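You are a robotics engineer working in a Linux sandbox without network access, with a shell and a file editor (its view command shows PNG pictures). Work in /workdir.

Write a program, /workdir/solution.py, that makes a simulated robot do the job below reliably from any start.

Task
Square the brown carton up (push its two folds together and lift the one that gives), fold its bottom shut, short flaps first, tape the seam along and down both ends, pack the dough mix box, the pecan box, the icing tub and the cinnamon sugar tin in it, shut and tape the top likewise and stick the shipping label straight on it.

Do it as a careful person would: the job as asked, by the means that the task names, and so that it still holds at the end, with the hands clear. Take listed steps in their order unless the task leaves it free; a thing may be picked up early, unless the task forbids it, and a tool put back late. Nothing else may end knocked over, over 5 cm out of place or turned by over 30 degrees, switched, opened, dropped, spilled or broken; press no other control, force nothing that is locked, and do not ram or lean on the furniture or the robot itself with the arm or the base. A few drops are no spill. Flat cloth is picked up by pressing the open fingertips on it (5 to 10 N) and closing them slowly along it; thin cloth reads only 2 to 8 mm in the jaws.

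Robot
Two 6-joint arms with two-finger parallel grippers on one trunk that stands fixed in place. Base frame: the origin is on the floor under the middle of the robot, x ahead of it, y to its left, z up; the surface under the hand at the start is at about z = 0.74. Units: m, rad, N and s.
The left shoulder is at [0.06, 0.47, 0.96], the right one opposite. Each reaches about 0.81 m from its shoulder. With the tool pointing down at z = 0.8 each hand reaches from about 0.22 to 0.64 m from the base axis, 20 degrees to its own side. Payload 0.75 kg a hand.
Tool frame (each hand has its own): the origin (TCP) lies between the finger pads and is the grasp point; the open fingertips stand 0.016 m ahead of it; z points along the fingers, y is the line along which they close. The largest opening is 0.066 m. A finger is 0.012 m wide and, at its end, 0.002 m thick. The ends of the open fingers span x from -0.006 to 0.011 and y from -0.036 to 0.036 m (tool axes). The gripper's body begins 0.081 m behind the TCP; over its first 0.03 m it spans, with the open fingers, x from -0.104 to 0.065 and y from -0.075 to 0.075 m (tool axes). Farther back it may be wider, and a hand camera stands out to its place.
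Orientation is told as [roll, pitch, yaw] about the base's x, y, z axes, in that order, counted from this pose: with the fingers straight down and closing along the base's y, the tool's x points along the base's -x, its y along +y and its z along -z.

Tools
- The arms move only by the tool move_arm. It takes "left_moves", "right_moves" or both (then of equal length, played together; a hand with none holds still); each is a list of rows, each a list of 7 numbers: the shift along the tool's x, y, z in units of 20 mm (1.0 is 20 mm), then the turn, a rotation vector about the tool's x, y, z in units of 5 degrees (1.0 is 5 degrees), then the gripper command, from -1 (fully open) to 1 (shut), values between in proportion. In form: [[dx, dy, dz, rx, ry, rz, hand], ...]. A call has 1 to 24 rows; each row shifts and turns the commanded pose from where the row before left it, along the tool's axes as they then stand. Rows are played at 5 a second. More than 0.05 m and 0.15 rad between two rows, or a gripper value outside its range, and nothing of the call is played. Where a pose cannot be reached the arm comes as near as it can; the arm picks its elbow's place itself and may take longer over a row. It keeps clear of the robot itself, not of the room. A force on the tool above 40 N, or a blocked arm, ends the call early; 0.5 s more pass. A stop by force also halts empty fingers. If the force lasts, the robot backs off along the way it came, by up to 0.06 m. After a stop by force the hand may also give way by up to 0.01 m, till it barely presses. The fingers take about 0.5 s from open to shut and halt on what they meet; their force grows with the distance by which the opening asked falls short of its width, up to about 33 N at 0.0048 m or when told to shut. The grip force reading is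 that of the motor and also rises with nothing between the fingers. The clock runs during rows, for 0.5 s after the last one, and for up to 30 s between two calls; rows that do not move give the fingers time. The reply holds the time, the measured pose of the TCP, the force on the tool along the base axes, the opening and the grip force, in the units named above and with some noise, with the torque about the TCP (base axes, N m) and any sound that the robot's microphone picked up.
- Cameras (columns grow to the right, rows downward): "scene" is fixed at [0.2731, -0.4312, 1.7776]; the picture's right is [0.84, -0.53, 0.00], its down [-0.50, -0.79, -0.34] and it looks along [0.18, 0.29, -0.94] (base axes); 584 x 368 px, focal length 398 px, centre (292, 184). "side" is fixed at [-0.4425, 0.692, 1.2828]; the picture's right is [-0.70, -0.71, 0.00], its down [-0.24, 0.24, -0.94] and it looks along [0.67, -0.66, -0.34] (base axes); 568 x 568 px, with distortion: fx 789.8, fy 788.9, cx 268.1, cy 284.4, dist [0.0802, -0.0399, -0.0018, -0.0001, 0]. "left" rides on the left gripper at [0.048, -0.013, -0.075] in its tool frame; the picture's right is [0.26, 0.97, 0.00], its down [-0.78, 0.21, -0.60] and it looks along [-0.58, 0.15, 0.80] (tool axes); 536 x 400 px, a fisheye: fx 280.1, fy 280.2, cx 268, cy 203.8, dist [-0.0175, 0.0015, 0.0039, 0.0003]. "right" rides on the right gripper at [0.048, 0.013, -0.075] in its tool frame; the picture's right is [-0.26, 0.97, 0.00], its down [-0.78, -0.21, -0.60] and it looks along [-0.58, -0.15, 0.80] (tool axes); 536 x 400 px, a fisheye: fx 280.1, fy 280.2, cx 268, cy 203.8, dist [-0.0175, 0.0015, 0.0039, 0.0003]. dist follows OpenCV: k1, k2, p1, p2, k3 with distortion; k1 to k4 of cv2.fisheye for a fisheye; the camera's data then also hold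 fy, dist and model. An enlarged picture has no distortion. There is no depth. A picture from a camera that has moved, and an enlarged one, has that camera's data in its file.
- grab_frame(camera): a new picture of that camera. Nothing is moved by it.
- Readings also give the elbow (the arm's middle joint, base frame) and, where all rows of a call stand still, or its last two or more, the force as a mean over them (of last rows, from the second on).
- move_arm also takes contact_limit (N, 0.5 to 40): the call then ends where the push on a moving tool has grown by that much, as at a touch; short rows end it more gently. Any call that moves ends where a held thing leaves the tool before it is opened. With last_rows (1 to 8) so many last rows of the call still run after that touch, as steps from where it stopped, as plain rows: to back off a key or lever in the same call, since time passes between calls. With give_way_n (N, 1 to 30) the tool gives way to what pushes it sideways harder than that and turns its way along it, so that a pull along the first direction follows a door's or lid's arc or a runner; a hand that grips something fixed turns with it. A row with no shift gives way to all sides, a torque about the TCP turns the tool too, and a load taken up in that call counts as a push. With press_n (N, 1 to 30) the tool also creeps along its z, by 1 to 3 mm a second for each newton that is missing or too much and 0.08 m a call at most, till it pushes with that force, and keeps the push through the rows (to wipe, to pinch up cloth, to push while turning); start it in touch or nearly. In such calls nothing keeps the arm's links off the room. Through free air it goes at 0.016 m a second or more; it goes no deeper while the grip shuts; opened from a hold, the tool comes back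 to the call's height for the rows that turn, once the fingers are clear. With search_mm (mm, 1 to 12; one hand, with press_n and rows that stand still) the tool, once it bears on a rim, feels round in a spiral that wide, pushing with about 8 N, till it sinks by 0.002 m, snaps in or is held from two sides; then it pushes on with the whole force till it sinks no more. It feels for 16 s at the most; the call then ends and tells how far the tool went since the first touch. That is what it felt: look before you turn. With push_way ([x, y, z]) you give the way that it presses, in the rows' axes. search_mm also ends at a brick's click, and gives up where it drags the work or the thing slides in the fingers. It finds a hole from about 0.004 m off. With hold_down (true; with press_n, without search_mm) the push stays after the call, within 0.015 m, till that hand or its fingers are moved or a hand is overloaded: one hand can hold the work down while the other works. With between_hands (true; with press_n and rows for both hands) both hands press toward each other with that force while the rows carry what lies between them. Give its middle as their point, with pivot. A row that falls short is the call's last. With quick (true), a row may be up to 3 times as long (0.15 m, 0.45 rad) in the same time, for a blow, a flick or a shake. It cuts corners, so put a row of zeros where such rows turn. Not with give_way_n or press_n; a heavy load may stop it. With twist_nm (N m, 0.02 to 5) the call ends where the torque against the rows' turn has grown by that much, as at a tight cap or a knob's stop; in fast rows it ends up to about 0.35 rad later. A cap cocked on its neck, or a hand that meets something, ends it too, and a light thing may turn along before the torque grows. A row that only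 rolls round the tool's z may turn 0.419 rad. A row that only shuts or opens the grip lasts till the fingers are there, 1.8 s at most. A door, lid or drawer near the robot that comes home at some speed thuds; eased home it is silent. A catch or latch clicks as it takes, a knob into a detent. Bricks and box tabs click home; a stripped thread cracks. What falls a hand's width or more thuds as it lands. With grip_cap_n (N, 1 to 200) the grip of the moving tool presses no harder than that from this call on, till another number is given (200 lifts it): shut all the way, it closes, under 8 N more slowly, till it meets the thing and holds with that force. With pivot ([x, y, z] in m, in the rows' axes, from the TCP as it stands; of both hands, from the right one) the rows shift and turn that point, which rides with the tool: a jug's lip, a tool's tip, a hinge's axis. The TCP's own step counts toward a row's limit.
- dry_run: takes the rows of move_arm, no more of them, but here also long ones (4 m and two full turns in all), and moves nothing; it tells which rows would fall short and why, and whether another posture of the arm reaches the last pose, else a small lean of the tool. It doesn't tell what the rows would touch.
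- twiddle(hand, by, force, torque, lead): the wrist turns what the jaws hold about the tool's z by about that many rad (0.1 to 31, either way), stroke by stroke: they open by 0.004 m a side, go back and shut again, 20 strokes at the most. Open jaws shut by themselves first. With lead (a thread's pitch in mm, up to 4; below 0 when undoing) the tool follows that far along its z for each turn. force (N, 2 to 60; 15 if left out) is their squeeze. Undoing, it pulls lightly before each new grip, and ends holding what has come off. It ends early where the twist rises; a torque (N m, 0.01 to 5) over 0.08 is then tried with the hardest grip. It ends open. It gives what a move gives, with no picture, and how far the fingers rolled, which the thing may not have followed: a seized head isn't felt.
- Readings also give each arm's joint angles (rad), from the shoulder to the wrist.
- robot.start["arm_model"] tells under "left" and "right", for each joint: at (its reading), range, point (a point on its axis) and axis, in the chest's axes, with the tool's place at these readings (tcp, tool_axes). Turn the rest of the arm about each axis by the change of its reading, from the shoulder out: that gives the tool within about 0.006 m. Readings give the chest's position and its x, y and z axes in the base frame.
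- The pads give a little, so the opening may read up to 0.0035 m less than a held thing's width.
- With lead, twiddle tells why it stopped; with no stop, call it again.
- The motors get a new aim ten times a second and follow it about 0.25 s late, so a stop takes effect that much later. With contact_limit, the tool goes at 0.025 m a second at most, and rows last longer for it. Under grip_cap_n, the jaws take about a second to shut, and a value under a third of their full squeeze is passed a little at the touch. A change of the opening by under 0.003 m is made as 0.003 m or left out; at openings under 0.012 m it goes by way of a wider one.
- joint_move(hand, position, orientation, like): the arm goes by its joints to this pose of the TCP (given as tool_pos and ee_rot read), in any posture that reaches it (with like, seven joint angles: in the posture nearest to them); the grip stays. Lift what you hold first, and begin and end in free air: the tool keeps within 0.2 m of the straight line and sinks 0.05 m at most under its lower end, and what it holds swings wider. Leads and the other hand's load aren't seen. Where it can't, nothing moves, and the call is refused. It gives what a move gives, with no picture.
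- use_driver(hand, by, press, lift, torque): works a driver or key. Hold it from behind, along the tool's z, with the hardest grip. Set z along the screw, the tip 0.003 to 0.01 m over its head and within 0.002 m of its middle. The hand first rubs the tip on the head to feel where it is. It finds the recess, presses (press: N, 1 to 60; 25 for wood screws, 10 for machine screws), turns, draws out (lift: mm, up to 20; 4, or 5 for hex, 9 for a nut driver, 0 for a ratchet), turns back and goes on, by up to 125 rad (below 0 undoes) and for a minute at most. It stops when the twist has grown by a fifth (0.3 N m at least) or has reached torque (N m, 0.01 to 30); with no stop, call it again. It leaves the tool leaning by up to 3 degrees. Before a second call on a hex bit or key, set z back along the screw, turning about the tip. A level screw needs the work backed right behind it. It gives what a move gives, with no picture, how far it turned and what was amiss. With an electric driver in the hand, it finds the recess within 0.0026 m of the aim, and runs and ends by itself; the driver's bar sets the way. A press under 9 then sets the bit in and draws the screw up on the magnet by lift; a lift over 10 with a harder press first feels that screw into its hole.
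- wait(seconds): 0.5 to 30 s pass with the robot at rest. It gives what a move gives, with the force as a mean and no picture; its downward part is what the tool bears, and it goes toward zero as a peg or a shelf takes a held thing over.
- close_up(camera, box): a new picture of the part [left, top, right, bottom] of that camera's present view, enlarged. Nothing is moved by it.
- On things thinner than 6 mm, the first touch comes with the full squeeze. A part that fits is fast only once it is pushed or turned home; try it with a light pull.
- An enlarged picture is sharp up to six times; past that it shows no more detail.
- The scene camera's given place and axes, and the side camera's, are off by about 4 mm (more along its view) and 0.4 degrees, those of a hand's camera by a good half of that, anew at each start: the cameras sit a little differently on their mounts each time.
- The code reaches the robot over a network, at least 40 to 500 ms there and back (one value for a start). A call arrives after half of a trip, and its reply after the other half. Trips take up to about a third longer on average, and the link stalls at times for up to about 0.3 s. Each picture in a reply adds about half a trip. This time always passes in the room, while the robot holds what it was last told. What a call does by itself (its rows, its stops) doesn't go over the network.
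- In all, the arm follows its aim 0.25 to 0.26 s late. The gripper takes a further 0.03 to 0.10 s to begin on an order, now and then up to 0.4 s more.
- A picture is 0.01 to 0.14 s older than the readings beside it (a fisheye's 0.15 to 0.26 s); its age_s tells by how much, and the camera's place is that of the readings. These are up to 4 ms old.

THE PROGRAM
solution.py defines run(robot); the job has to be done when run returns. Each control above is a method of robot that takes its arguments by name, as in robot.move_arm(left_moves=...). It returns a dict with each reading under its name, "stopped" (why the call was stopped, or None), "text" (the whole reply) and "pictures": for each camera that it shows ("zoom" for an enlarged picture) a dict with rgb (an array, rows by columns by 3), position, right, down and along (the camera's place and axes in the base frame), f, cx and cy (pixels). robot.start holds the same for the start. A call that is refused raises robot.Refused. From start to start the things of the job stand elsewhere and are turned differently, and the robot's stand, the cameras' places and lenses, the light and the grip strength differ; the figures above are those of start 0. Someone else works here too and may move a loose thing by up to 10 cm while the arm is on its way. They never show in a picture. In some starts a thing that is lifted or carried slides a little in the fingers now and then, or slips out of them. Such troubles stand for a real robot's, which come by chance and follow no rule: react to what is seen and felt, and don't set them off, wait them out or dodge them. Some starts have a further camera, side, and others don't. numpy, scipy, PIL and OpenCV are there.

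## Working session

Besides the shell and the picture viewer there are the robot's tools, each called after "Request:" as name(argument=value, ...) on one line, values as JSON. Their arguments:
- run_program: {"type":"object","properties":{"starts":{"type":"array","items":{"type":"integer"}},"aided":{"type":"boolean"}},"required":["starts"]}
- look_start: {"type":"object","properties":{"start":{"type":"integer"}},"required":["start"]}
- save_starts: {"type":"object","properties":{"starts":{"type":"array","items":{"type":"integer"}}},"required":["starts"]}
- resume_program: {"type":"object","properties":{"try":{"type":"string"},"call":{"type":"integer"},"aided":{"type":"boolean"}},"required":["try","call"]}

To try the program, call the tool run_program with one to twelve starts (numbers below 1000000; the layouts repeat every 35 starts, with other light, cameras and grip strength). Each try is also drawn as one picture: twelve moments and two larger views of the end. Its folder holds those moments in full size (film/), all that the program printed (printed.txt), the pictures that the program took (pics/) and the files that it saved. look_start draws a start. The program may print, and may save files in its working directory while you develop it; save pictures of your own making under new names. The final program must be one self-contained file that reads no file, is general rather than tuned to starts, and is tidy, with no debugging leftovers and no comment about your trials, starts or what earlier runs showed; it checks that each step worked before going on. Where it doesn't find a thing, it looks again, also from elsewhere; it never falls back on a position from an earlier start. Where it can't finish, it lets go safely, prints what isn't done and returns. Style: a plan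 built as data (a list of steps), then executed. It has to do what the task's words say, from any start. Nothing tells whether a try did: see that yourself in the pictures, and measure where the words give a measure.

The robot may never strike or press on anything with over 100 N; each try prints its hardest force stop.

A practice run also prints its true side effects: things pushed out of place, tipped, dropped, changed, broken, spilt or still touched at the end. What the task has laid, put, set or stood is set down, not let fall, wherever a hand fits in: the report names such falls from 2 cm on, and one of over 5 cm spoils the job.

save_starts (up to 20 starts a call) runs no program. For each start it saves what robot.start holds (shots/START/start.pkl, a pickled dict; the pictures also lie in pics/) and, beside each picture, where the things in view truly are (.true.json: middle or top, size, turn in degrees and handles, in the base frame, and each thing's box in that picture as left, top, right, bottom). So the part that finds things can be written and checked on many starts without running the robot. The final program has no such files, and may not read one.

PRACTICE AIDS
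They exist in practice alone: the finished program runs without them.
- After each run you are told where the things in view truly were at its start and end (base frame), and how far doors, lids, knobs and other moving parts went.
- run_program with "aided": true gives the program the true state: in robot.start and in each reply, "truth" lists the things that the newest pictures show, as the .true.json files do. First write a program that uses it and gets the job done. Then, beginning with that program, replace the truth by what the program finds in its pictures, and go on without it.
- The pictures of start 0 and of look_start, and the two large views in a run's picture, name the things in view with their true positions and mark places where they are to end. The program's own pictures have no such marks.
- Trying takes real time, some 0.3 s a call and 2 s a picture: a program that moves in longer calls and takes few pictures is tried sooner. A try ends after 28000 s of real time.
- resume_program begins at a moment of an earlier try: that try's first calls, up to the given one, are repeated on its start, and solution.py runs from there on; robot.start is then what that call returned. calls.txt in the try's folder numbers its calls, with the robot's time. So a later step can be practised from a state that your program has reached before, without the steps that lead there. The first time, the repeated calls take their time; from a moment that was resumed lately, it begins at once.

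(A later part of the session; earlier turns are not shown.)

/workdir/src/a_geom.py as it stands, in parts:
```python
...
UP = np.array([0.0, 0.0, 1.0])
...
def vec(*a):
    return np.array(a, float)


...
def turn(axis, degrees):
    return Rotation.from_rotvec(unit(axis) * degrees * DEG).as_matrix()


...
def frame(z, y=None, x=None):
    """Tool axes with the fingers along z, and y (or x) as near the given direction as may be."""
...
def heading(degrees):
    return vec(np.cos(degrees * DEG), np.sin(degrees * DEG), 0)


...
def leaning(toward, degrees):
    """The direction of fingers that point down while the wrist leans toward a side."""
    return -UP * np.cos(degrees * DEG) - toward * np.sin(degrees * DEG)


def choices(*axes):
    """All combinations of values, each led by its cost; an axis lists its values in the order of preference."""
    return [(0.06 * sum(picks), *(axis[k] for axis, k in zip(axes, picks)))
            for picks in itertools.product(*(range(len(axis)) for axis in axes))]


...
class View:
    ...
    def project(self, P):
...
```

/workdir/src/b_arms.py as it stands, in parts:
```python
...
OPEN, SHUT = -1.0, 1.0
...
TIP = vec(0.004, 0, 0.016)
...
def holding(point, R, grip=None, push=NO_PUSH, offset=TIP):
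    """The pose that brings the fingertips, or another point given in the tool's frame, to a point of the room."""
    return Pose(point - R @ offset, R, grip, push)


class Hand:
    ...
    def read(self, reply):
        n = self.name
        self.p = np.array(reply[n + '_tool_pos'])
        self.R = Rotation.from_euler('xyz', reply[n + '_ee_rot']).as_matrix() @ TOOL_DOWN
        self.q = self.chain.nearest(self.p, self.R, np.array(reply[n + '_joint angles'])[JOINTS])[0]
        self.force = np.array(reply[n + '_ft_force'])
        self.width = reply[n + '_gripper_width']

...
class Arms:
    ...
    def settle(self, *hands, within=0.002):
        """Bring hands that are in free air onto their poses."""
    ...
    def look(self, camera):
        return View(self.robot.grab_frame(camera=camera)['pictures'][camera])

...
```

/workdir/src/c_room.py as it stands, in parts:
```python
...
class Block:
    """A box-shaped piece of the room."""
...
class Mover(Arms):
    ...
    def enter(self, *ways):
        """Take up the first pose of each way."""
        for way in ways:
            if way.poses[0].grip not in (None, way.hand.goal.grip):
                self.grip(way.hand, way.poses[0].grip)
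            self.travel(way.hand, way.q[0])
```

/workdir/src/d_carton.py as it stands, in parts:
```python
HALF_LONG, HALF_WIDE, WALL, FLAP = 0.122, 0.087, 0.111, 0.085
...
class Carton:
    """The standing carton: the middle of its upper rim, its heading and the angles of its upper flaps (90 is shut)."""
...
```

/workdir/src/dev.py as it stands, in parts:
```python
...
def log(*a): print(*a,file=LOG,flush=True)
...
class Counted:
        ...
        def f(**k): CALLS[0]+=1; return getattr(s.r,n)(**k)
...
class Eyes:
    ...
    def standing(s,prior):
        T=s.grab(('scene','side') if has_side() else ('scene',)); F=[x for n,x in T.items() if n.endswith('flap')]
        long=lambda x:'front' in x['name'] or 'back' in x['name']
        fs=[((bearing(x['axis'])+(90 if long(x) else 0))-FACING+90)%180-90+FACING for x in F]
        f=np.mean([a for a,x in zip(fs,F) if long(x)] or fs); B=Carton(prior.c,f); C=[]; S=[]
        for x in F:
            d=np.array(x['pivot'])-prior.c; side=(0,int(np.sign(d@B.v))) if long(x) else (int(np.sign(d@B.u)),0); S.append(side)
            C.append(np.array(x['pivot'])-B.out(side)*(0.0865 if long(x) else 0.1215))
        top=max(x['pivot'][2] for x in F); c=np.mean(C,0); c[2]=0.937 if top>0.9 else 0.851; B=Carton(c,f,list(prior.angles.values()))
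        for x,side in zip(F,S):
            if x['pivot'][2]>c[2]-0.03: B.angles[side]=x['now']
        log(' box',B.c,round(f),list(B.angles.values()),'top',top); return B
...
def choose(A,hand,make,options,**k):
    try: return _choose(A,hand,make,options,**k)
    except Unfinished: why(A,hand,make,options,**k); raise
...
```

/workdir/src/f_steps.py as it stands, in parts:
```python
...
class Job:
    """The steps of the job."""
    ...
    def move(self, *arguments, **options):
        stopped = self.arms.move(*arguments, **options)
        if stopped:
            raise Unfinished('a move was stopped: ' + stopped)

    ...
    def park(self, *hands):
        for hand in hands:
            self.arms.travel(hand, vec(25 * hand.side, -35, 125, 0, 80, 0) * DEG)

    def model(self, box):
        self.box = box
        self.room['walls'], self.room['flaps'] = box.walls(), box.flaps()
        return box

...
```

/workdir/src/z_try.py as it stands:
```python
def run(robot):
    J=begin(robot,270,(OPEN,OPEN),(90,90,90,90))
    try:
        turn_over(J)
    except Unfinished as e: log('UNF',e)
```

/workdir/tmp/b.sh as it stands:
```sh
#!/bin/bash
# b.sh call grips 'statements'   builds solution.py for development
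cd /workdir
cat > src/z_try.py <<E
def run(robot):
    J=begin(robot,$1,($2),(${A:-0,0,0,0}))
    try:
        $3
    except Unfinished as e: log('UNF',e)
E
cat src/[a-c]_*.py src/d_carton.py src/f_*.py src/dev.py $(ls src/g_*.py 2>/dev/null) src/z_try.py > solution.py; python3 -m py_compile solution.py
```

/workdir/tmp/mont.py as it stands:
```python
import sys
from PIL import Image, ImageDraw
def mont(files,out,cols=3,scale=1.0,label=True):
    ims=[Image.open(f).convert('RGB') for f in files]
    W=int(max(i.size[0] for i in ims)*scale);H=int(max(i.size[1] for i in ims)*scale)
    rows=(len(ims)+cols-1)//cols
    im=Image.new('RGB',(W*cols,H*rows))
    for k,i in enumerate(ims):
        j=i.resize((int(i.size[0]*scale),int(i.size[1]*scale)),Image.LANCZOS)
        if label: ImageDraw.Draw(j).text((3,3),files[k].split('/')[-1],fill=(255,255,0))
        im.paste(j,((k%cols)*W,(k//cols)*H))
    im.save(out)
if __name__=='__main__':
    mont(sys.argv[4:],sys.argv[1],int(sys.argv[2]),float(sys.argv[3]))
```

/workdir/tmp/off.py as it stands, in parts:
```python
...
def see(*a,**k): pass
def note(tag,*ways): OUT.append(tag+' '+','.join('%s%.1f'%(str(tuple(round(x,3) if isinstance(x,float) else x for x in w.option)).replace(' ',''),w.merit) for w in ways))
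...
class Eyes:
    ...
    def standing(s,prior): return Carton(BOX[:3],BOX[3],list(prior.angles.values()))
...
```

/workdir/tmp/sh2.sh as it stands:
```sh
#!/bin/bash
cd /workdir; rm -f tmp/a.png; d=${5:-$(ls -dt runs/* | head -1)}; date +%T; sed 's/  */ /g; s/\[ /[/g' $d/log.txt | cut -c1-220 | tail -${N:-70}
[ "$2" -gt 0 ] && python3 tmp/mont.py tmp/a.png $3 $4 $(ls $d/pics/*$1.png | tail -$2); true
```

```bash
cd /workdir; cat > src/g_flip.py <<'E'


def turn_over(self, squeeze=7, along=0.025, up=-0.104):
    arms = self.arms
    self.park(*arms.hands)
    box = self.model(self.eyes.standing(self.box))
    u, v = box.u, box.v
    self.room['flaps'] = [Block(box.at(0, 0, -0.02), (0.178, 0.42, 0.38), box.R)]
    track = [(0, 0), (0, 0.02), (0, 0.04), (0, 0.06), (0, 0.08), (0.0, 0.095), (-0.02, 0.08), (-0.04, 0.055), (-0.05, 0.025), (-0.05, 0.008)]

    def tip(end):
        def path(lean, away, roll):
            toward = turn(UP, away * end) @ (end * v)
            R = frame(leaning(toward, lean), x=toward) @ turn(UP, roll)
            at = lambda out, du, dz, push=0: holding(box.at(along + du, end * (HALF_WIDE + out), up + dz), R, SHUT, -push * end * v)
            return [at(0.045, 0, 0.05), at(0.03, 0, 0), at(0, 0, 0)] + [at(0, *t, squeeze) for t in track] + [at(0.03, *track[-1]), at(0.05, track[-1][0], 0.07)]
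        return path
    options = choices((62, 70, 55, 78), (0, 15, 30, 45), (0, 180, 45, -45, 90, -90, 135, -135))
    ways = [arms.choose(h, tip(h.side), options, touch=('walls', 'flaps'), width=0.0, gap=0.01) for h in arms.hands]
    note('flip', *ways)
    arms.enter(*ways)
    self.move(*(w.poses[1] for w in ways))
    arms.settle(*arms.hands)
    self.move(*(w.poses[2] for w in ways), step=0.008)
    see('touch')
    for k in range(3, 13):
        self.move(*([w.poses[k]] * 3 for w in ways), step=0.005)
        see('k%d' % k)
    self.move(*(w.poses[13:] for w in ways), step=0.008)
    see('free')
E
A=90,90,90,90 tmp/b.sh 270 'OPEN,OPEN' 'turn_over(J)'; C='[(0.432,-0.199,58),(0.40,-0.18,46),(0.37,-0.15,38),(0.37,-0.21,54),(0.46,-0.15,54),(0.46,-0.21,38),(0.45,-0.20,52)]' W=200 python3 tmp/off.py 'turn_over(J)' '(90,90,90,90)' '(0.937,)'
```

```text
(0.432, -0.199, 0.937, 58) flip (78,45,0)0.6,(62,0,0)1.9 | apart 170 flip 0.2s
(0.4, -0.18, 0.937, 46) 
    (70, 45, 135) fl1 room 0.07@13 q5 41@7 jump 0.16 gap 6@8 [] q[ 41  66  46 -96 -44 -57] 
    (70, 45, 135) fl0 room 0.07@13 q5 41@7 jump 0.16 gap 6@11 [] q[ 41  66  46  84  44 123] 
    (62, 45, 1 | apart 9000  0.4s
(0.37, -0.15, 0.937, 38) flip (62,45,-135)0.4,(55,15,45)1.2 | apart 168 flip 0.8s
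(0.37, -0.21, 0.937, 54) 
    (55, 0, 45) fl1 room 0.18@0 q5 25@8 jump 0.56 gap -7@0 ['table', 'stand', 'walls', 'flaps'] q[ 12 -20 168 -69 -36  83] 
    (55, 0, 45) fl0 room 0.18@0 q5 25@8 jump 0.56 gap -7@0 ['table', 'stand | apart 9000  0.5s
(0.46, -0.15, 0.937, 54) flip (70,45,180)0.5,(62,0,0)1.9 | apart 170 flip 0.2s
(0.46, -0.21, 0.937, 38) 
    (78, 45, 90) fl1 room -1.10@14 q5 56@12 jump 0.10 gap -17@12 ['flaps'] q[  37   80   11 -103  -61    6] 
    (78, 45, 135) fl1 room -1.11@14 q5 56@12 jump 0.10 gap -2@12 ['flaps'] q[  37   80   1 | apart 9000  0.4s
(0.45, -0.2, 0.937, 52) 
    (70, 45, 90) fl1 room -0.14@12 q5 36@5 jump 0.23 gap -7@5 ['walls', 'flaps'] q[  44   78   22 -110  -39    9] 
    (78, 45, 90) fl1 room -0.14@12 q5 39@10 jump 0.22 gap -4@9 ['walls', 'flaps'] q[ | apart 9000  0.4s
```

Request:
resume_program(try="074_start24", call=270, aided=true)

```text
start 24: the program ran to its end; ended at 389 s after 42 calls; force stops 0; side effects: none; picture: runs/076_start24/film.png
truly, at the start (base frame, m): brown carton middle [0.382, -0.01, 0.742], turned -92.0 degrees; dough mix box middle [0.395, 0.377, 0.779], turned -72.0 degrees; brown carton inside top [0.332, -0.008, 0.828], turned -92.0 degrees; pecan box middle [0.33, 0.262, 0.771], turned -72.0 degrees; icing tub middle [0.302, 0.378, 0.774], turned -75.0 degrees; cinnamon sugar tin middle [0.424, 0.265, 0.78], turned -75.0 degrees; shipping label middle [0.524, 0.175, 0.815], turned -99.0 degrees; brown carton left wall middle [0.383, 0.026, 0.749], turned to 2.0 degrees (shut 90.0, open 0.0); brown carton left bottom flap middle [0.288, 0.029, 0.749], turned to 0.0 degrees (shut 90.0, open 0.0); brown carton front bottom flap middle [0.283, -0.006, 0.742], turned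 to 0.0 degrees (shut 90.0, open 0.0); packing board middle [0.361, 0.323, 0.742], turned -75.0 degrees; brown carton back wall middle [0.375, -0.179, 0.752], turned to 178.0 degrees (shut 90.0, open 0.0); brown carton back bottom flap middle [0.277, -0.176, 0.752], turned to 0.0 degrees (shut 90.0, open 0.0); brown carton left top flap middle [0.478, 0.022, 0.749], turned to 0.0 degrees (shut 90.0, open 0.0); brown carton front top flap middle [0.481, -0.013, 0.742], turned to 0.0 degrees (shut 90.0, open 0.0); brown carton back top flap middle [0.474, -0.183, 0.752], turned to 0.0 degrees (shut 90.0, open 0.0)
truly, at the end (base frame, m): brown carton middle [0.4, -0.286, 0.881], turned -40.0 degrees; dough mix box middle [0.395, 0.377, 0.779], turned -72.0 degrees; brown carton inside top [0.455, -0.219, 0.931], turned -40.0 degrees; pecan box middle [0.33, 0.262, 0.771], turned -72.0 degrees; icing tub middle [0.302, 0.378, 0.774], turned -75.0 degrees; cinnamon sugar tin middle [0.424, 0.265, 0.78], turned -75.0 degrees; shipping label middle [0.524, 0.175, 0.815], turned -99.0 degrees; brown carton back wall middle [0.506, -0.148, 0.881], turned to 87.9 degrees (shut 90.0, open 0.0); brown carton front bottom flap middle [0.427, -0.252, 0.937], turned to 90.1 degrees (shut 90.0, open 0.0); brown carton back bottom flap middle [0.478, -0.181, 0.937], turned to 90.0 degrees (shut 90.0, open 0.0); brown carton front top flap middle [0.4, -0.285, 0.783], turned to 0.8 degrees (shut 90.0, open 0.0); brown carton back top flap middle [0.505, -0.149, 0.783], turned to 1.1 degrees (shut 90.0, open 0.0); brown carton left bottom flap middle [0.393, -0.165, 0.933], turned to 89.8 degrees (shut 90.0, open 0.0); brown carton left wall middle [0.359, -0.139, 0.881], turned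 to 92.1 degrees (shut 90.0, open 0.0); brown carton right wall middle [0.547, -0.295, 0.881], turned to 92.1 degrees (shut 90.0, open 0.0); brown carton left top flap middle [0.359, -0.139, 0.787], turned to 0.1 degrees (shut 90.0, open 0.0)
truly, parts that move: brown carton left wall turns from 90 (shut) to 0 (open) degrees: 2 at the start, 2 to 92.1 on the way, 92.1 at the end; brown carton left bottom flap turns from 90 (shut) to 0 (open) degrees: 0 at the start, 0 to 89.9 on the way, 89.8 at the end; brown carton front bottom flap turns from 90 (shut) to 0 (open) degrees: 0 at the start, 0 to 90.2 on the way, 90.1 at the end; brown carton back wall turns from 90 (shut) to 0 (open) degrees: 178 at the start, 87.9 to 178 on the way, 87.9 at the end; brown carton back bottom flap turns from 90 (shut) to 0 (open) degrees: 0 at the start, 0 to 90.2 on the way, 90 at the end; brown carton left top flap turns from 90 (shut) to 0 (open) degrees: 0 at the start, 0 to 0.1 on the way, 0.1 at the end; brown carton front top flap turns from 90 (shut) to 0 (open) degrees: 0 at the start, 0 to 0.9 on the way, 0.8 at the end; brown carton back top flap turns from 90 (shut) to 0 (open) degrees: 0 at the start, 0 to 1.9 on the way, 1.1 at the end
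```

```bash
cd /workdir; N=70 tmp/sh2.sh zoom 12 4 0.5
```

```text
16:58:39
 box [0.4306 -0.1985 0.937 ] 58 [89.9, 89.9, 90, 90.2] top 0.937
flip l (78, 45, 0) m0.67 q[42 49 79 120 40 -135] | r (62, 0, 0) m1.90 q[4 -1 156 -69 -50 26]
touch #290 |l e[0 0 -1] F[-9 11 5] w0 |r e[-1 -1 -1] F[-6 -3 5] w0 BOX387,-267,881/y-33/t90 Fb90 Kb90 lb90 lw92 rb90
k3 #292 |l e[-2 -3 0] F[-3 12 4] w0 |r e[-2 2 -3] F[-8 -7 3] w0 BOX372,-260,881/y-39/t90
k4 #294 |l e[-4 -3 -5] F[14 -8 -11] w0 |r e[-5 3 -5] F[4 -2 -11] w0 BOX363,-259,881/y-41/t84
k5 #296 |l e[-5 -3 -6] F[14 -8 -10] w0 |r e[-6 3 -5] F[-4 -5 -10] w0 BOX361,-259,895/y-41/t84
k6 #298 |l e[-4 -4 -6] F[13 -5 -9] w0 |r e[-6 4 -5] F[-6 -5 -10] w0 BOX366,-263,910/y-40/t84
k7 #300 |l e[-4 -4 -6] F[14 -6 -8] w0 |r e[-5 4 -5] F[-5 -6 -8] w0 BOX368,-264,929/y-40/t84
k8 #302 |l e[-4 -3 -10] F[5 2 -7] w0 |r e[-6 4 -4] F[-3 -4 -9] w0 BOX369,-265,938/y-39/t84
k9 #304 |l e[-2 -4 -4] F[-6 15 4] w0 |r e[-3 4 -2] F[-14 -5 2] w0 BOX389,-276,929/y-39/t84
k10 #306 |l e[-3 -4 -4] F[-4 14 3] w0 |r e[-4 3 -2] F[-13 -5 4] w0 BOX405,-286,913/y-40/t87
k11 #308 |l e[-2 -2 -4] F[-6 17 5] w0 |r e[-4 4 -2] F[-12 -6 5] w0 BOX405,-283,892/y-42/t87
k12 #310 |l e[-2 -1 -1] F[-4 15 7] w0 |r e[-3 4 -1] F[-11 -5 6] w0 BOX409,-283,888/y-41/t90
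free #312 |l e[-1 -1 -4] F[14 -14 -8] w0 |r e[1 0 -1] F[5 1 -7] w0 BOX400,-286,881/y-40/t90
```

View /workdir/tmp/a.png

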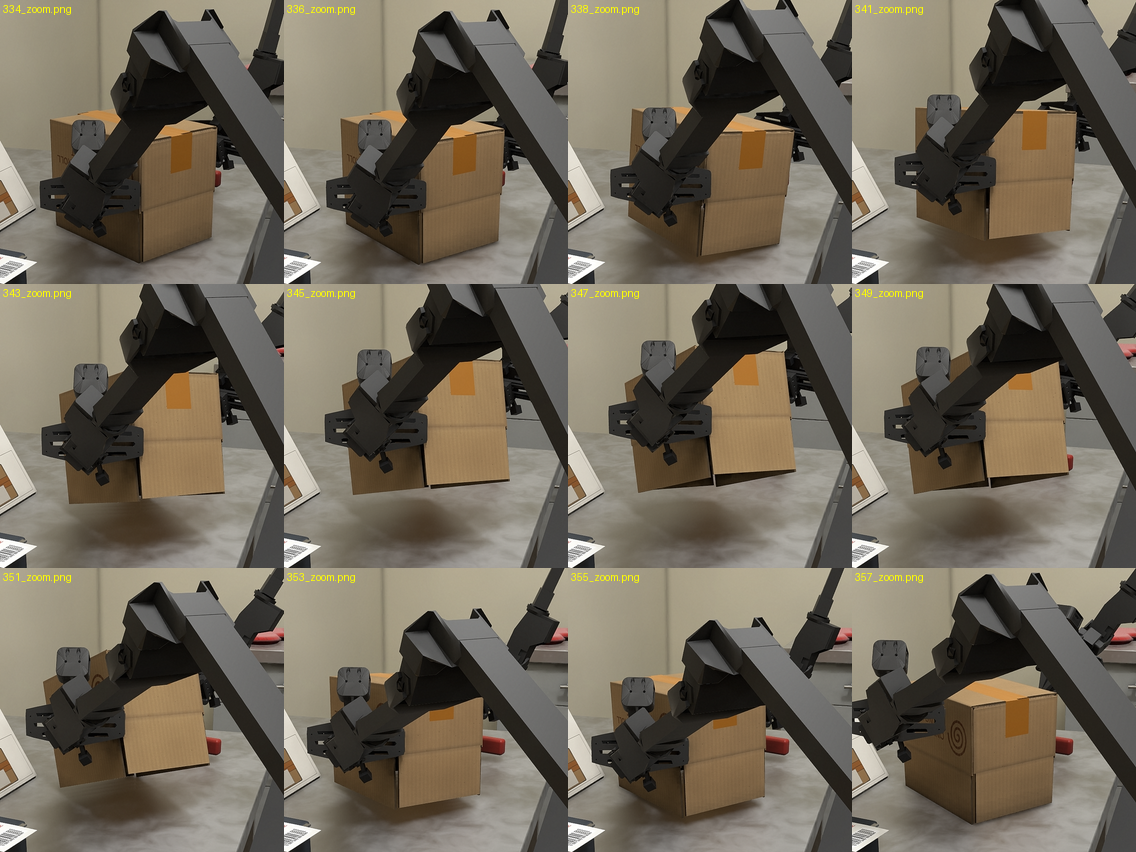

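```bash
cd /workdir; cat > tmp/t7.py <<'E'
import sys
sys.argv=['','pass','(90,90,90,90)','()']
exec(open('/workdir/tmp/off.py').read())
def test(x,y,f,half,other):
    J=Job(Rb); box=J.model(Carton((x,y,0.937),f if half==HALF_WIDE else f-90,(90,)*4)); arms=J.arms
    v=heading(f); u=heading(f+90); r=np.hypot(other+0.025,0.108)
    J.room['flaps']=[Block(box.at(0,0,-0.02),(2*half+0.004,2*r+0.03,0.38),np.column_stack([v,u,UP]))]
    out=[]
    for h in arms.hands:
        end=h.side
        def path(lean,away,roll):
            toward=turn(UP,away*end)@(end*v)
            R=frame(leaning(toward,lean),x=toward)@turn(UP,roll)
            at=lambda out,du,dz: holding(box.c+du*u+end*(half+out)*v+(dz-0.104)*UP,R,SHUT)
            return [at(0.035,0.025,0.03),at(0.03,0.025,0),at(0,0.025,0),at(0,0.025,r-0.085),at(0,-0.02,0),at(0.035,-0.02,0.03)]
        w=arms.ways(h,path,choices((70,60,80),(0,15,30),(0,180,90,-90)),touch=('walls','flaps'),width=0,gap=0.035)
        out.append(w[0].merit if w else 0)
    return min(out)
for name,half,other,fs in (('long',HALF_WIDE,HALF_LONG,(50,60,70,80,90,100)),('end',HALF_LONG,HALF_WIDE,(70,80,90,100,110,120,130))):
    print(name,fs)
    for x,y in ((0.38,-0.16),(0.38,-0.2),(0.42,-0.16),(0.42,-0.2),(0.46,-0.16),(0.46,-0.2)):
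        print(x,y,np.round([test(x,y,f,half,other) for f in fs],1))
E
python3 tmp/t7.py
```

```text
long (50, 60, 70, 80, 90, 100)
0.38 -0.16 [0.  1.6 1.9 1.9 1.9 1.9]
0.38 -0.2 [0.  1.2 1.8 1.9 1.9 1.9]
0.42 -0.16 [0.  1.2 1.8 1.9 1.9 1.9]
0.42 -0.2 [0.  0.  1.4 1.6 1.8 1.9]
0.46 -0.16 [0.  0.  1.4 1.8 1.9 1.9]
0.46 -0.2 [0.  0.  0.8 1.5 1.7 1.9]
end (70, 80, 90, 100, 110, 120, 130)
0.38 -0.16 [1.9 1.9 1.9 1.9 1.9 1.5 0. ]
0.38 -0.2 [1.8 1.9 1.9 1.9 1.9 1.5 0. ]
0.42 -0.16 [1.8 1.9 1.9 1.9 1.9 1.9 1.6]
0.42 -0.2 [1.7 1.9 1.9 1.9 1.9 1.8 1.6]
0.46 -0.16 [1.6 1.8 1.9 1.9 1.9 1.8 1.6]
0.46 -0.2 [1.1 1.8 1.9 1.9 1.9 1.8 1.6]
```

```bash
cd /workdir; cat > src/g_flip.py <<'E'


def clamp(self, box, across, up, track, squeeze, options):
    """Take the carton between two fingertips on its end walls; the track lists where their middle goes, and the heading."""
    arms = self.arms

    def tip(end):
        def path(lean, away, side):
            def pose(middle, facing, out, push=0):
                u = end * heading(facing + 90)
                toward = turn(UP, away) @ u
                return holding(middle + (HALF_LONG + out) * u, frame(leaning(toward, lean), x=side * toward), SHUT, -push * u)

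            first = box.at(0, across, up), box.facing
            return ([pose(first[0] + 0.05 * UP, first[1], 0.045), pose(*first, 0.025), pose(*first, 0)]
                    + [pose(*stop, 0, squeeze) for stop in [first] + track]
                    + [pose(*track[-1], 0.02), pose(track[-1][0] + 0.05 * UP, track[-1][1], 0.045)])
        return path

    ways = [arms.choose(h, tip(h.side), options, ignore=('walls', 'flaps'), width=0.0) for h in arms.hands]
    note('clamp', *ways)
    arms.enter(*ways)
    self.move(*(w.poses[1] for w in ways))
    arms.settle(*arms.hands)
    self.move(*(w.poses[2:4] for w in ways), step=0.008)
    see('touch')
    for k in range(4, 4 + len(track)):
        self.move(*([w.poses[k]] * 2 for w in ways), step=0.006, spin=2)
        see('k%d' % k)
    self.move(*(w.poses[-2:] for w in ways), step=0.008)
    see('free')


def shift(self, place, facing):
    self.park(*self.arms.hands)
    box = self.model(self.eyes.standing(self.box))
    start, end = box.at(0, 0, -0.025), vec(*place, box.c[2] - 0.025)
    clamp(self, box, 0, -0.025, [(start + (end - start) * t, box.facing + (facing - box.facing) * t) for t in (0.25, 0.5, 0.75, 1)],
          4, choices((40, 32, 50), (0, -20, 20, -40), (1, -1)))
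    self.model(Carton(end + 0.025 * UP, facing, box.angles.values()))


def turn_over(self, squeeze=6, across=-0.025, up=-0.108):
    self.park(*self.arms.hands)
    box = self.model(self.eyes.standing(self.box))
    track = [(box.at(0, across + dv, up + dz), box.facing) for dv, dz in
             ((0, 0.02), (0, 0.04), (0, 0.06), (0, 0.08), (0.03, 0.07), (0.05, 0.05), (0.06, 0.03), (0.06, 0.016))]
    clamp(self, box, across, up, track, squeeze, choices((65, 72, 58), (0, -15, 15), (1, -1)))
E
sed -i 's/-FACING+90)%180-90+FACING for x in F/-prior.facing+90)%180-90+prior.facing for x in F/' src/dev.py
A=90,90,90,90 tmp/b.sh 270 'OPEN,OPEN' 'shift(J,(0.41,-0.19),10); turn_over(J)'; C='[(0.432,-0.199,58),(0.40,-0.18,46),(0.37,-0.15,38),(0.37,-0.21,54),(0.46,-0.15,54),(0.46,-0.21,38),(0.45,-0.20,52)]' W=200 python3 tmp/off.py 'shift(J,(0.41,-0.19),10); BOX=(0.41,-0.19,0.937,10); turn_over(J)' '(90,90,90,90)' '(0.937,)'
```

```text
(0.41, -0.19, 0.937, 10) clamp (40,0,1)2.0,(40,-40,1)1.8 clamp (65,0,1)2.0,(65,0,1)2.0 | apart 212 clamp 0.2s
(0.41, -0.19, 0.937, 10) clamp (40,0,1)2.0,(40,-20,1)1.9 clamp (65,0,1)2.0,(65,0,1)2.0 | apart 215 clamp 0.2s
(0.41, -0.19, 0.937, 10) clamp (40,0,1)2.0,(40,0,1)2.0 clamp (65,0,1)2.0,(65,0,1)2.0 | apart 216 clamp 0.2s
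(0.41, -0.19, 0.937, 10) clamp (40,0,1)2.0,(40,-20,1)1.9 clamp (65,0,1)2.0,(65,0,1)2.0 | apart 214 clamp 0.2s
(0.41, -0.19, 0.937, 10) clamp (40,0,1)2.0,(50,-40,1)1.1 clamp (65,0,1)2.0,(65,0,1)2.0 | apart 235 clamp 0.2s
(0.41, -0.19, 0.937, 10) clamp (40,0,1)2.0,(40,-20,1)1.9 clamp (65,0,1)2.0,(65,0,1)2.0 | apart 215 clamp 0.2s
(0.41, -0.19, 0.937, 10) clamp (40,0,1)2.0,(40,-40,1)1.8 clamp (65,0,1)2.0,(65,0,1)2.0 | apart 212 clamp 0.2s
```

Request:
resume_program(try="074_start24", call=270, aided=true)

```text
start 24: the program ran to its end; ended at 409 s after 64 calls; force stops 0; side effects: none; picture: runs/077_start24/film.png
truly, at the start (base frame, m): brown carton middle [0.382, -0.01, 0.742], turned -92.0 degrees; dough mix box middle [0.395, 0.377, 0.779], turned -72.0 degrees; brown carton inside top [0.332, -0.008, 0.828], turned -92.0 degrees; pecan box middle [0.33, 0.262, 0.771], turned -72.0 degrees; icing tub middle [0.302, 0.378, 0.774], turned -75.0 degrees; cinnamon sugar tin middle [0.424, 0.265, 0.78], turned -75.0 degrees; shipping label middle [0.524, 0.175, 0.815], turned -99.0 degrees; brown carton left wall middle [0.383, 0.026, 0.749], turned to 2.0 degrees (shut 90.0, open 0.0); brown carton left bottom flap middle [0.288, 0.029, 0.749], turned to 0.0 degrees (shut 90.0, open 0.0); brown carton front bottom flap middle [0.283, -0.006, 0.742], turned to 0.0 degrees (shut 90.0, open 0.0); packing board middle [0.361, 0.323, 0.742], turned -75.0 degrees; brown carton back wall middle [0.375, -0.179, 0.752], turned to 178.0 degrees (shut 90.0, open 0.0); brown carton back bottom flap middle [0.277, -0.176, 0.752], turned to 0.0 degrees (shut 90.0, open 0.0); brown carton left top flap middle [0.478, 0.022, 0.749], turned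 to 0.0 degrees (shut 90.0, open 0.0); brown carton front top flap middle [0.481, -0.013, 0.742], turned to 0.0 degrees (shut 90.0, open 0.0); brown carton back top flap middle [0.474, -0.183, 0.752], turned to 0.0 degrees (shut 90.0, open 0.0)
truly, at the end (base frame, m): brown carton middle [0.606, -0.202, 0.915], turned -91.0 degrees; dough mix box middle [0.395, 0.377, 0.779], turned -72.0 degrees; brown carton inside top [0.656, -0.204, 0.829], turned -91.0 degrees; pecan box middle [0.33, 0.262, 0.771], turned -72.0 degrees; icing tub middle [0.302, 0.378, 0.774], turned -75.0 degrees; cinnamon sugar tin middle [0.424, 0.265, 0.78], turned -75.0 degrees; shipping label middle [0.524, 0.175, 0.815], turned -99.0 degrees; brown carton right top flap middle [0.508, -0.318, 0.829], turned to 1.1 degrees (shut 90.0, open 0.0); brown carton left top flap middle [0.514, -0.075, 0.829], turned to -0.0 degrees (shut 90.0, open 0.0); brown carton right wall middle [0.603, -0.321, 0.828], turned to 92.1 degrees (shut 90.0, open 0.0); brown carton front top flap middle [0.507, -0.2, 0.915], turned to 0.8 degrees (shut 90.0, open 0.0); red tape gun middle [0.472, -0.496, 0.769], turned -16.0 degrees; brown carton left wall middle [0.609, -0.077, 0.829], turned to 92.1 degrees (shut 90.0, open 0.0); brown carton right bottom flap middle [0.656, -0.279, 0.83], turned to 89.8 degrees (shut 90.0, open 0.0); brown carton back top flap middle [0.507, -0.194, 0.743], turned to 1.1 degrees (shut 90.0, open 0.0); label feeder middle [0.549, 0.171, 0.777], turned -99.0 degrees
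truly, parts that move: brown carton left wall turns from 90 (shut) to 0 (open) degrees: 2 at the start, 2 to 92.1 on the way, 92.1 at the end; brown carton left bottom flap turns from 90 (shut) to 0 (open) degrees: 0 at the start, 0 to 89.9 on the way, 89.8 at the end; brown carton front bottom flap turns from 90 (shut) to 0 (open) degrees: 0 at the start, 0 to 90.2 on the way, 90.1 at the end; brown carton back wall turns from 90 (shut) to 0 (open) degrees: 178 at the start, 87.9 to 178 on the way, 87.9 at the end; brown carton back bottom flap turns from 90 (shut) to 0 (open) degrees: 0 at the start, 0 to 90.2 on the way, 90.1 at the end; brown carton left top flap turns from 90 (shut) to 0 (open) degrees: 0 at the start, 0 to 0 on the way, -0 at the end; brown carton front top flap turns from 90 (shut) to 0 (open) degrees: 0 at the start, 0 to 0.9 on the way, 0.8 at the end; brown carton back top flap turns from 90 (shut) to 0 (open) degrees: 0 at the start, 0 to 1.9 on the way, 1.1 at the end
```

```bash
cd /workdir; N=70 tmp/sh2.sh zoom 10 5 0.42
```

```text
17:02:46
 box [0.4306 -0.1985 0.937 ] 58 [89.9, 89.9, 90, 90.2] top 0.937
clamp l (40, 0, 1) m1.98 q[77 36 62 -33 57 58] | r (40, -40, 1) m1.79 q[6 46 43 39 99 -99]
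touch #291 |l e[-10 0 -6] F[-10 20 0] w0 |r e[3 -9 2] F[21 -3 -2] w0 BOX382,-270,882/y-34/t90 Fb90 Kb90 lb90 lw92 rb90
k4 #293 |l e[-10 -2 -6] F[2 -15 -2] w0 |r e[4 -9 -1] F[21 -4 -2] w0 BOX365,-258,881/y-46/t90
k5 #295 |l e[-3 2 -7] F[3 -11 -2] w0 |r e[5 -11 -1] F[17 -6 -2] w0 BOX351,-241,882/y-59/t90
k6 #297 |l e[1 5 -7] F[2 -2 -4] w0 |r e[3 -9 -1] F[14 -8 -2] w0 BOX338,-223,882/y-72/t90
k7 #299 |l e[0 5 -5] F[-12 18 -1] w0 |r e[2 -8 0] F[12 -7 0] w0 BOX327,-204,883/y-83/t90
free #301 |l e[-1 1 -3] F[11 -13 -2] w0 |r e[-2 1 0] F[0 2 -7] w0 BOX324,-199,881/y-85/t90
 box [0.41 -0.1878 0.937 ] 6 [89.9, 89.8, 90.1, 90.1] top 0.937
clamp l (65, 0, 1) m1.95 q[46 31 104 110 37 -133] | r (65, 0, 1) m1.95 q[-12 25 116 61 81 -143]
touch #316 |l e[4 4 -4] F[-8 17 5] w0 |r e[1 -3 0] F[4 -10 -7] w0 BOX328,-188,881/y-91/t90
k4 #318 |l e[5 5 -6] F[9 -2 -10] w0 |r e[1 -2 0] F[9 -8 -9] w0 BOX345,-186,902/y-93/t97
k5 #320 |l e[5 6 -6] F[8 -2 -8] w0 |r e[1 -1 -1] F[9 -8 -9] w0 BOX370,-186,924/y-93/t106
k6 #322 |l e[-17 -7 -4] F[0 -1 -7] w0 |r e[-7 12 1] F[2 0 -7] w0 BOX400,-175,938/y-97/t113
k7 #324 |l e[-14 -9 -2] F[1 -1 -7] w0 |r e[-5 12 0] F[1 0 -6] w0 BOX415,-176,945/y-97/t117
k8 #326 |l e[-13 -8 -1] F[-7 8 3] w0 |r e[-7 12 1] F[-10 0 3] w0 BOX596,-207,915/y-92/t180
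k9 #328 |l e[-16 -10 -2] F[-7 7 4] w0 |r e[-6 13 0] F[-10 -2 4] w0 BOX598,-206,915/y-92/t180
k10 #330 |l e[-15 -10 0] F[-8 8 4] w0 |r e[-8 14 -1] F[-10 -2 5] w0 BOX605,-203,915/y-91/t180
k11 #332 |l e[-14 -11 1] F[-7 7 5] w0 |r e[-6 14 1] F[-9 -2 4] w0 BOX606,-202,915/y-91/t180
free #334 |l e[0 0 -1] F[9 -10 -7] w0 |r e[0 0 -1] F[-1 2 -7] w0 
```

View /workdir/tmp/a.png

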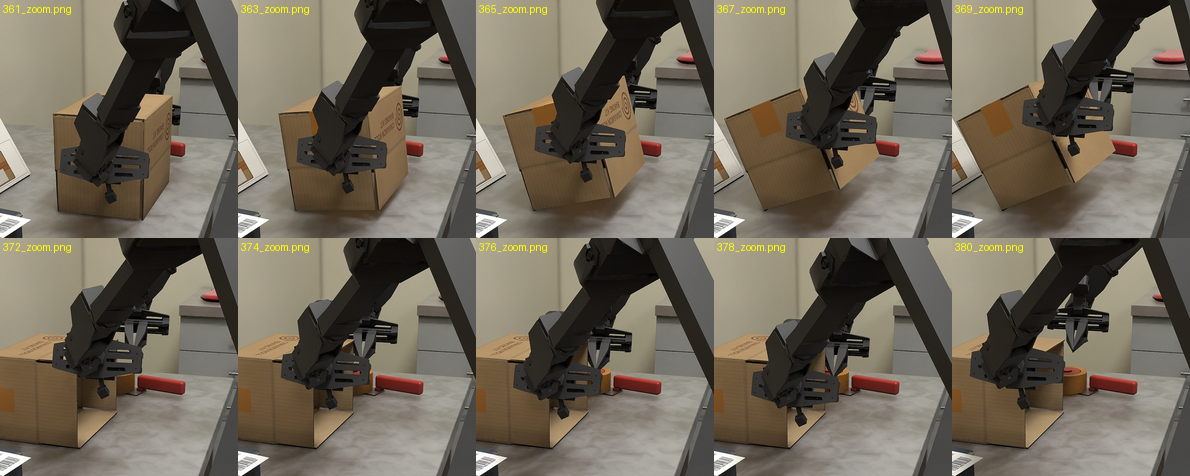

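```bash
cd /workdir; cat >> src/g_flip.py <<'E'


def see(tag):
    A=J.arms; V=VIEWS.get('scene') or VIEWS.setdefault('scene',A.look('scene')); P=vec(0.42,-0.19,0.86); c=V.project(P); k=0.24*V.f[0]/np.linalg.norm(P-V.p); c=np.clip(c,k,vec(*V.rgb.shape[1::-1])-k)
    T={t['name']:t for t in A.robot.close_up(camera='scene',box=[float(x) for x in (*(c-k),*(c+k))])['truth']}
    b=T.get('brown carton'); s=tag+' #%d '%CALLS[0]
    if b:
        R=turn(UP,b['yaw']+90)@turn(vec(0,1,0),b['tilt']-90); s+='y%s t%s z%.3f'%(b['yaw']+90,b['tilt'],b['centre'][2])
        for h in A.hands: s+=' %s %s e%s'%(h.name[0],np.round(((h.p+h.R@TIP-b['centre'])@R-vec(0.087,0,0))*1000).astype(int),np.round((h.p-h.goal.p)*1000).astype(int))
    log(s,A.heard); A.heard=''
E
sed -i 's/def turn_over(self, squeeze=6, across=-0.025, up=-0.108)/def turn_over(self, squeeze=9, across=-0.025, up=-0.088)/; s/((0, 0.02), (0, 0.04), (0, 0.06), (0, 0.08), (0.03, 0.07), (0.05, 0.05), (0.06, 0.03), (0.06, 0.016))/((0,0.005),(0,0.01),(0, 0.02), (0, 0.03), (0, 0.04), (0,0.05),(0, 0.06), (0,0.06),(0.03, 0.04), (0.05, 0.01), (0.06, -0.02))/' src/g_flip.py
A=90,90,90,90 tmp/b.sh 301 'SHUT,SHUT' 'J.box=Carton((0.41,-0.19,0.937),6); turn_over(J)'
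```

```text
(no output)
```

Request:
resume_program(try="077_start24", call=301, aided=true)

```text
start 24: the program ran to its end; ended at 413 s after 43 calls; force stops 0; side effects: none; picture: runs/078_start24/film.png
truly, at the start (base frame, m): brown carton middle [0.382, -0.01, 0.742], turned -92.0 degrees; dough mix box middle [0.395, 0.377, 0.779], turned -72.0 degrees; brown carton inside top [0.332, -0.008, 0.828], turned -92.0 degrees; pecan box middle [0.33, 0.262, 0.771], turned -72.0 degrees; icing tub middle [0.302, 0.378, 0.774], turned -75.0 degrees; cinnamon sugar tin middle [0.424, 0.265, 0.78], turned -75.0 degrees; shipping label middle [0.524, 0.175, 0.815], turned -99.0 degrees; brown carton left wall middle [0.383, 0.026, 0.749], turned to 2.0 degrees (shut 90.0, open 0.0); brown carton left bottom flap middle [0.288, 0.029, 0.749], turned to 0.0 degrees (shut 90.0, open 0.0); brown carton front bottom flap middle [0.283, -0.006, 0.742], turned to 0.0 degrees (shut 90.0, open 0.0); packing board middle [0.361, 0.323, 0.742], turned -75.0 degrees; brown carton back wall middle [0.375, -0.179, 0.752], turned to 178.0 degrees (shut 90.0, open 0.0); brown carton back bottom flap middle [0.277, -0.176, 0.752], turned to 0.0 degrees (shut 90.0, open 0.0); brown carton left top flap middle [0.478, 0.022, 0.749], turned to 0.0 degrees (shut 90.0, open 0.0); brown carton front top flap middle [0.481, -0.013, 0.742], turned to 0.0 degrees (shut 90.0, open 0.0); brown carton back top flap middle [0.474, -0.183, 0.752], turned to 0.0 degrees (shut 90.0, open 0.0)
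truly, at the end (base frame, m): brown carton middle [0.329, -0.182, 0.881], turned -91.0 degrees; dough mix box middle [0.395, 0.377, 0.779], turned -72.0 degrees; brown carton inside top [0.416, -0.184, 0.931], turned -91.0 degrees; pecan box middle [0.33, 0.262, 0.771], turned -72.0 degrees; icing tub middle [0.302, 0.378, 0.774], turned -75.0 degrees; cinnamon sugar tin middle [0.424, 0.265, 0.78], turned -75.0 degrees; shipping label middle [0.524, 0.175, 0.815], turned -99.0 degrees; brown carton left wall middle [0.419, -0.059, 0.881], turned to 92.1 degrees (shut 90.0, open 0.0); brown carton right wall middle [0.414, -0.302, 0.881], turned to 92.1 degrees (shut 90.0, open 0.0); brown carton left bottom flap middle [0.42, -0.102, 0.933], turned to 89.7 degrees (shut 90.0, open 0.0); brown carton right top flap middle [0.413, -0.302, 0.787], turned to 0.3 degrees (shut 90.0, open 0.0); brown carton right bottom flap middle [0.413, -0.259, 0.933], turned to 89.7 degrees (shut 90.0, open 0.0); brown carton left top flap middle [0.419, -0.059, 0.787], turned to -0.0 degrees (shut 90.0, open 0.0); brown carton back bottom flap middle [0.46, -0.178, 0.937], turned to 90.0 degrees (shut 90.0, open 0.0); red tape gun middle [0.472, -0.496, 0.769], turned -16.0 degrees; brown carton back wall middle [0.503, -0.179, 0.881], turned to 87.9 degrees (shut 90.0, open 0.0)
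truly, parts that move: brown carton left wall turns from 90 (shut) to 0 (open) degrees: 2 at the start, 2 to 92.1 on the way, 92.1 at the end; brown carton left bottom flap turns from 90 (shut) to 0 (open) degrees: 0 at the start, 0 to 89.9 on the way, 89.7 at the end; brown carton front bottom flap turns from 90 (shut) to 0 (open) degrees: 0 at the start, 0 to 90.2 on the way, 90 at the end; brown carton back wall turns from 90 (shut) to 0 (open) degrees: 178 at the start, 87.9 to 178 on the way, 87.9 at the end; brown carton back bottom flap turns from 90 (shut) to 0 (open) degrees: 0 at the start, 0 to 90.2 on the way, 90 at the end; brown carton left top flap turns from 90 (shut) to 0 (open) degrees: 0 at the start, 0 to 0 on the way, -0 at the end; brown carton front top flap turns from 90 (shut) to 0 (open) degrees: 0 at the start, 0 to 0.9 on the way, 0.6 at the end; brown carton back top flap turns from 90 (shut) to 0 (open) degrees: 0 at the start, 0 to 3.5 on the way, 3.5 at the end
```

```bash
cd /workdir; N=70 tmp/sh2.sh zoom 12 6 0.6
```

```text
17:06:08
 box [0.41 -0.1878 0.937 ] 6 [0, 89.8, 90.1, 90.1] top 0.937
clamp l (65, 0, 1) m1.96 q[46 28 104 107 36 -128] | r (65, 0, 1) m1.95 q[-12 22 116 60 83 -140]
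touch #320 y-2.0 t90 z0.881 l [-43 125 -37] e[4 5 -5] r [-14 -125 -33] e[1 -3 -1] 
k4 #322 y-2.0 t90 z0.881 l [-43 124 -36] e[5 5 -9] r [-16 -126 -29] e[-1 -2 -2] 
k5 #324 y-2.0 t90 z0.881 l [-42 124 -30] e[6 5 -7] r [-16 -126 -24] e[-1 -3 -2] 
k6 #326 y-3.0 t90 z0.883 l [-44 124 -17] e[8 5 -3] r [-16 -125 -15] e[-1 -3 -1] 
k7 #328 y-3.0 t90 z0.882 l [-45 123 -6] e[8 5 -3] r [-17 -126 -5] e[-1 -2 -1] 
k8 #330 y-3.0 t90 z0.882 l [-46 124 4] e[7 5 -3] r [-17 -125 5] e[-2 -2 -2] 
k9 #332 y-3.0 t90 z0.882 l [-46 124 12] e[6 5 -5] r [-16 -125 17] e[-1 -2 0] 
k10 #334 y-3.0 t90 z0.882 l [-46 123 23] e[6 5 -4] r [-17 -126 26] e[-1 -2 0] 
k11 #336 y-3.0 t90 z0.882 l [-46 123 23] e[6 5 -4] r [-17 -126 27] e[-2 -2 0] 
k12 #338 y-2.0 t90 z0.881 l [-15 125 2] e[2 4 -5] r [16 -124 8] e[0 -3 0] 
k13 #340 y-2.0 t90 z0.881 l [4 127 -26] e[2 4 -4] r [36 -124 -23] e[0 -4 -1] 
k14 #342 y-1.0 t90 z0.881 l [14 125 -58] e[2 4 -6] r [45 -125 -47] e[4 -4 5] 
free #344 y-1.0 t90 z0.881 l [8 165 -5] e[-1 -1 -3] r [46 -165 -3] e[-2 1 -1] 
```

View /workdir/tmp/a.png

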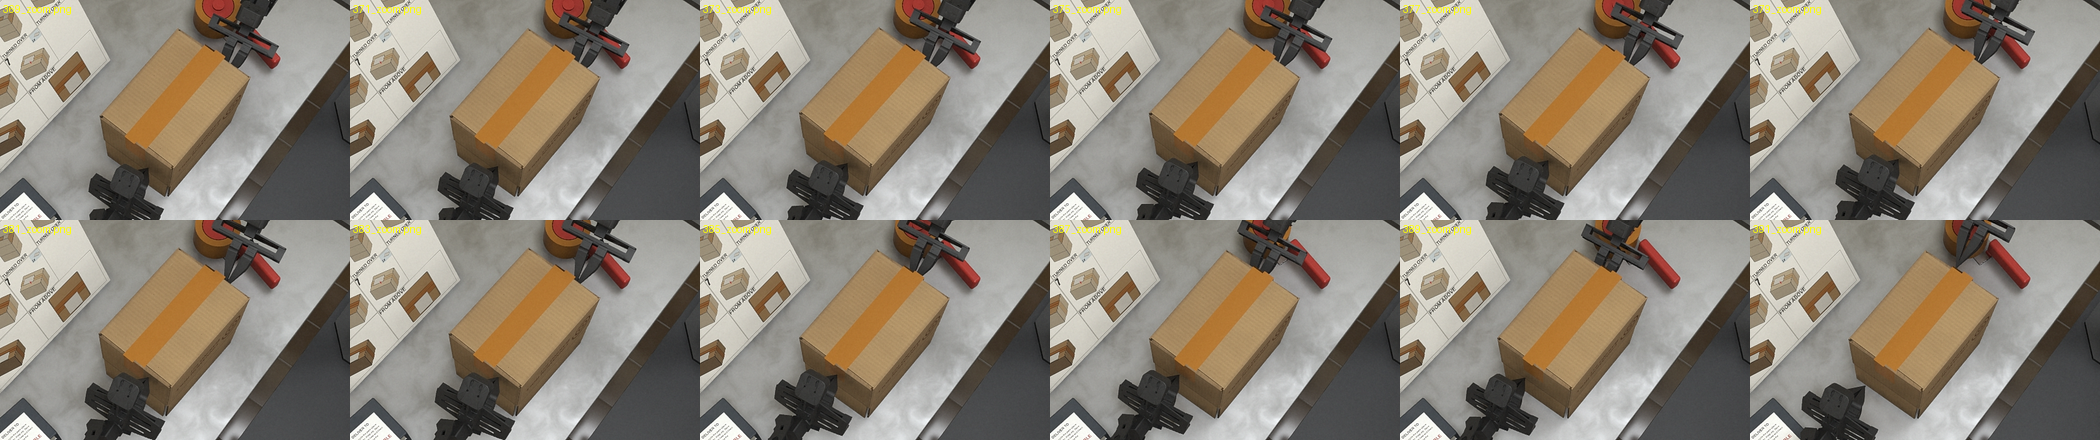

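```bash
cd /workdir; A=90,90,90,90 tmp/b.sh 301 'SHUT,SHUT' 'J.box=Carton((0.41,-0.19,0.937),6); turn_over(J,22)'
```

```text
(no output)
```

Request:
resume_program(try="077_start24", call=301, aided=true)

```text
start 24: the program ran to its end; ended at 408 s after 38 calls; force stops 0; side effects: kit carton left is still touched; picture: runs/079_start24/film.png
truly, at the start (base frame, m): brown carton middle [0.382, -0.01, 0.742], turned -92.0 degrees; dough mix box middle [0.395, 0.377, 0.779], turned -72.0 degrees; brown carton inside top [0.332, -0.008, 0.828], turned -92.0 degrees; pecan box middle [0.33, 0.262, 0.771], turned -72.0 degrees; icing tub middle [0.302, 0.378, 0.774], turned -75.0 degrees; cinnamon sugar tin middle [0.424, 0.265, 0.78], turned -75.0 degrees; shipping label middle [0.524, 0.175, 0.815], turned -99.0 degrees; brown carton left wall middle [0.383, 0.026, 0.749], turned to 2.0 degrees (shut 90.0, open 0.0); brown carton left bottom flap middle [0.288, 0.029, 0.749], turned to 0.0 degrees (shut 90.0, open 0.0); brown carton front bottom flap middle [0.283, -0.006, 0.742], turned to 0.0 degrees (shut 90.0, open 0.0); packing board middle [0.361, 0.323, 0.742], turned -75.0 degrees; brown carton back wall middle [0.375, -0.179, 0.752], turned to 178.0 degrees (shut 90.0, open 0.0); brown carton back bottom flap middle [0.277, -0.176, 0.752], turned to 0.0 degrees (shut 90.0, open 0.0); brown carton left top flap middle [0.478, 0.022, 0.749], turned to 0.0 degrees (shut 90.0, open 0.0); brown carton front top flap middle [0.481, -0.013, 0.742], turned to 0.0 degrees (shut 90.0, open 0.0); brown carton back top flap middle [0.474, -0.183, 0.752], turned to 0.0 degrees (shut 90.0, open 0.0)
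truly, at the end (base frame, m): brown carton middle [0.33, -0.181, 0.881], turned -92.0 degrees; dough mix box middle [0.395, 0.377, 0.779], turned -72.0 degrees; brown carton inside top [0.417, -0.184, 0.931], turned -92.0 degrees; pecan box middle [0.33, 0.262, 0.771], turned -72.0 degrees; icing tub middle [0.302, 0.378, 0.774], turned -75.0 degrees; cinnamon sugar tin middle [0.424, 0.265, 0.78], turned -75.0 degrees; shipping label middle [0.524, 0.175, 0.815], turned -99.0 degrees; brown carton left wall middle [0.422, -0.059, 0.881], turned to 92.1 degrees (shut 90.0, open 0.0); brown carton right wall middle [0.412, -0.303, 0.881], turned to 92.1 degrees (shut 90.0, open 0.0); brown carton left bottom flap middle [0.422, -0.102, 0.933], turned to 89.8 degrees (shut 90.0, open 0.0); brown carton right top flap middle [0.412, -0.303, 0.787], turned to 0.0 degrees (shut 90.0, open 0.0); brown carton right bottom flap middle [0.412, -0.259, 0.933], turned to 89.8 degrees (shut 90.0, open 0.0); brown carton left top flap middle [0.422, -0.059, 0.787], turned to -0.0 degrees (shut 90.0, open 0.0); brown carton back bottom flap middle [0.461, -0.179, 0.937], turned to 90.0 degrees (shut 90.0, open 0.0); brown carton back wall middle [0.504, -0.181, 0.881], turned to 87.9 degrees (shut 90.0, open 0.0); brown carton front bottom flap middle [0.373, -0.182, 0.937], turned to 90.0 degrees (shut 90.0, open 0.0)
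truly, parts that move: brown carton left wall turns from 90 (shut) to 0 (open) degrees: 2 at the start, 2 to 92.1 on the way, 92.1 at the end; brown carton left bottom flap turns from 90 (shut) to 0 (open) degrees: 0 at the start, 0 to 89.8 on the way, 89.8 at the end; brown carton front bottom flap turns from 90 (shut) to 0 (open) degrees: 0 at the start, 0 to 90.1 on the way, 90 at the end; brown carton back wall turns from 90 (shut) to 0 (open) degrees: 178 at the start, 87.9 to 178 on the way, 87.9 at the end; brown carton back bottom flap turns from 90 (shut) to 0 (open) degrees: 0 at the start, 0 to 90.1 on the way, 90 at the end; brown carton left top flap turns from 90 (shut) to 0 (open) degrees: 0 at the start, 0 to 0 on the way, -0 at the end; brown carton front top flap turns from 90 (shut) to 0 (open) degrees: 0 at the start, 0 to 0.6 on the way, 0.6 at the end; brown carton back top flap turns from 90 (shut) to 0 (open) degrees: 0 at the start, 0 to 1.4 on the way, 1.4 at the end
```

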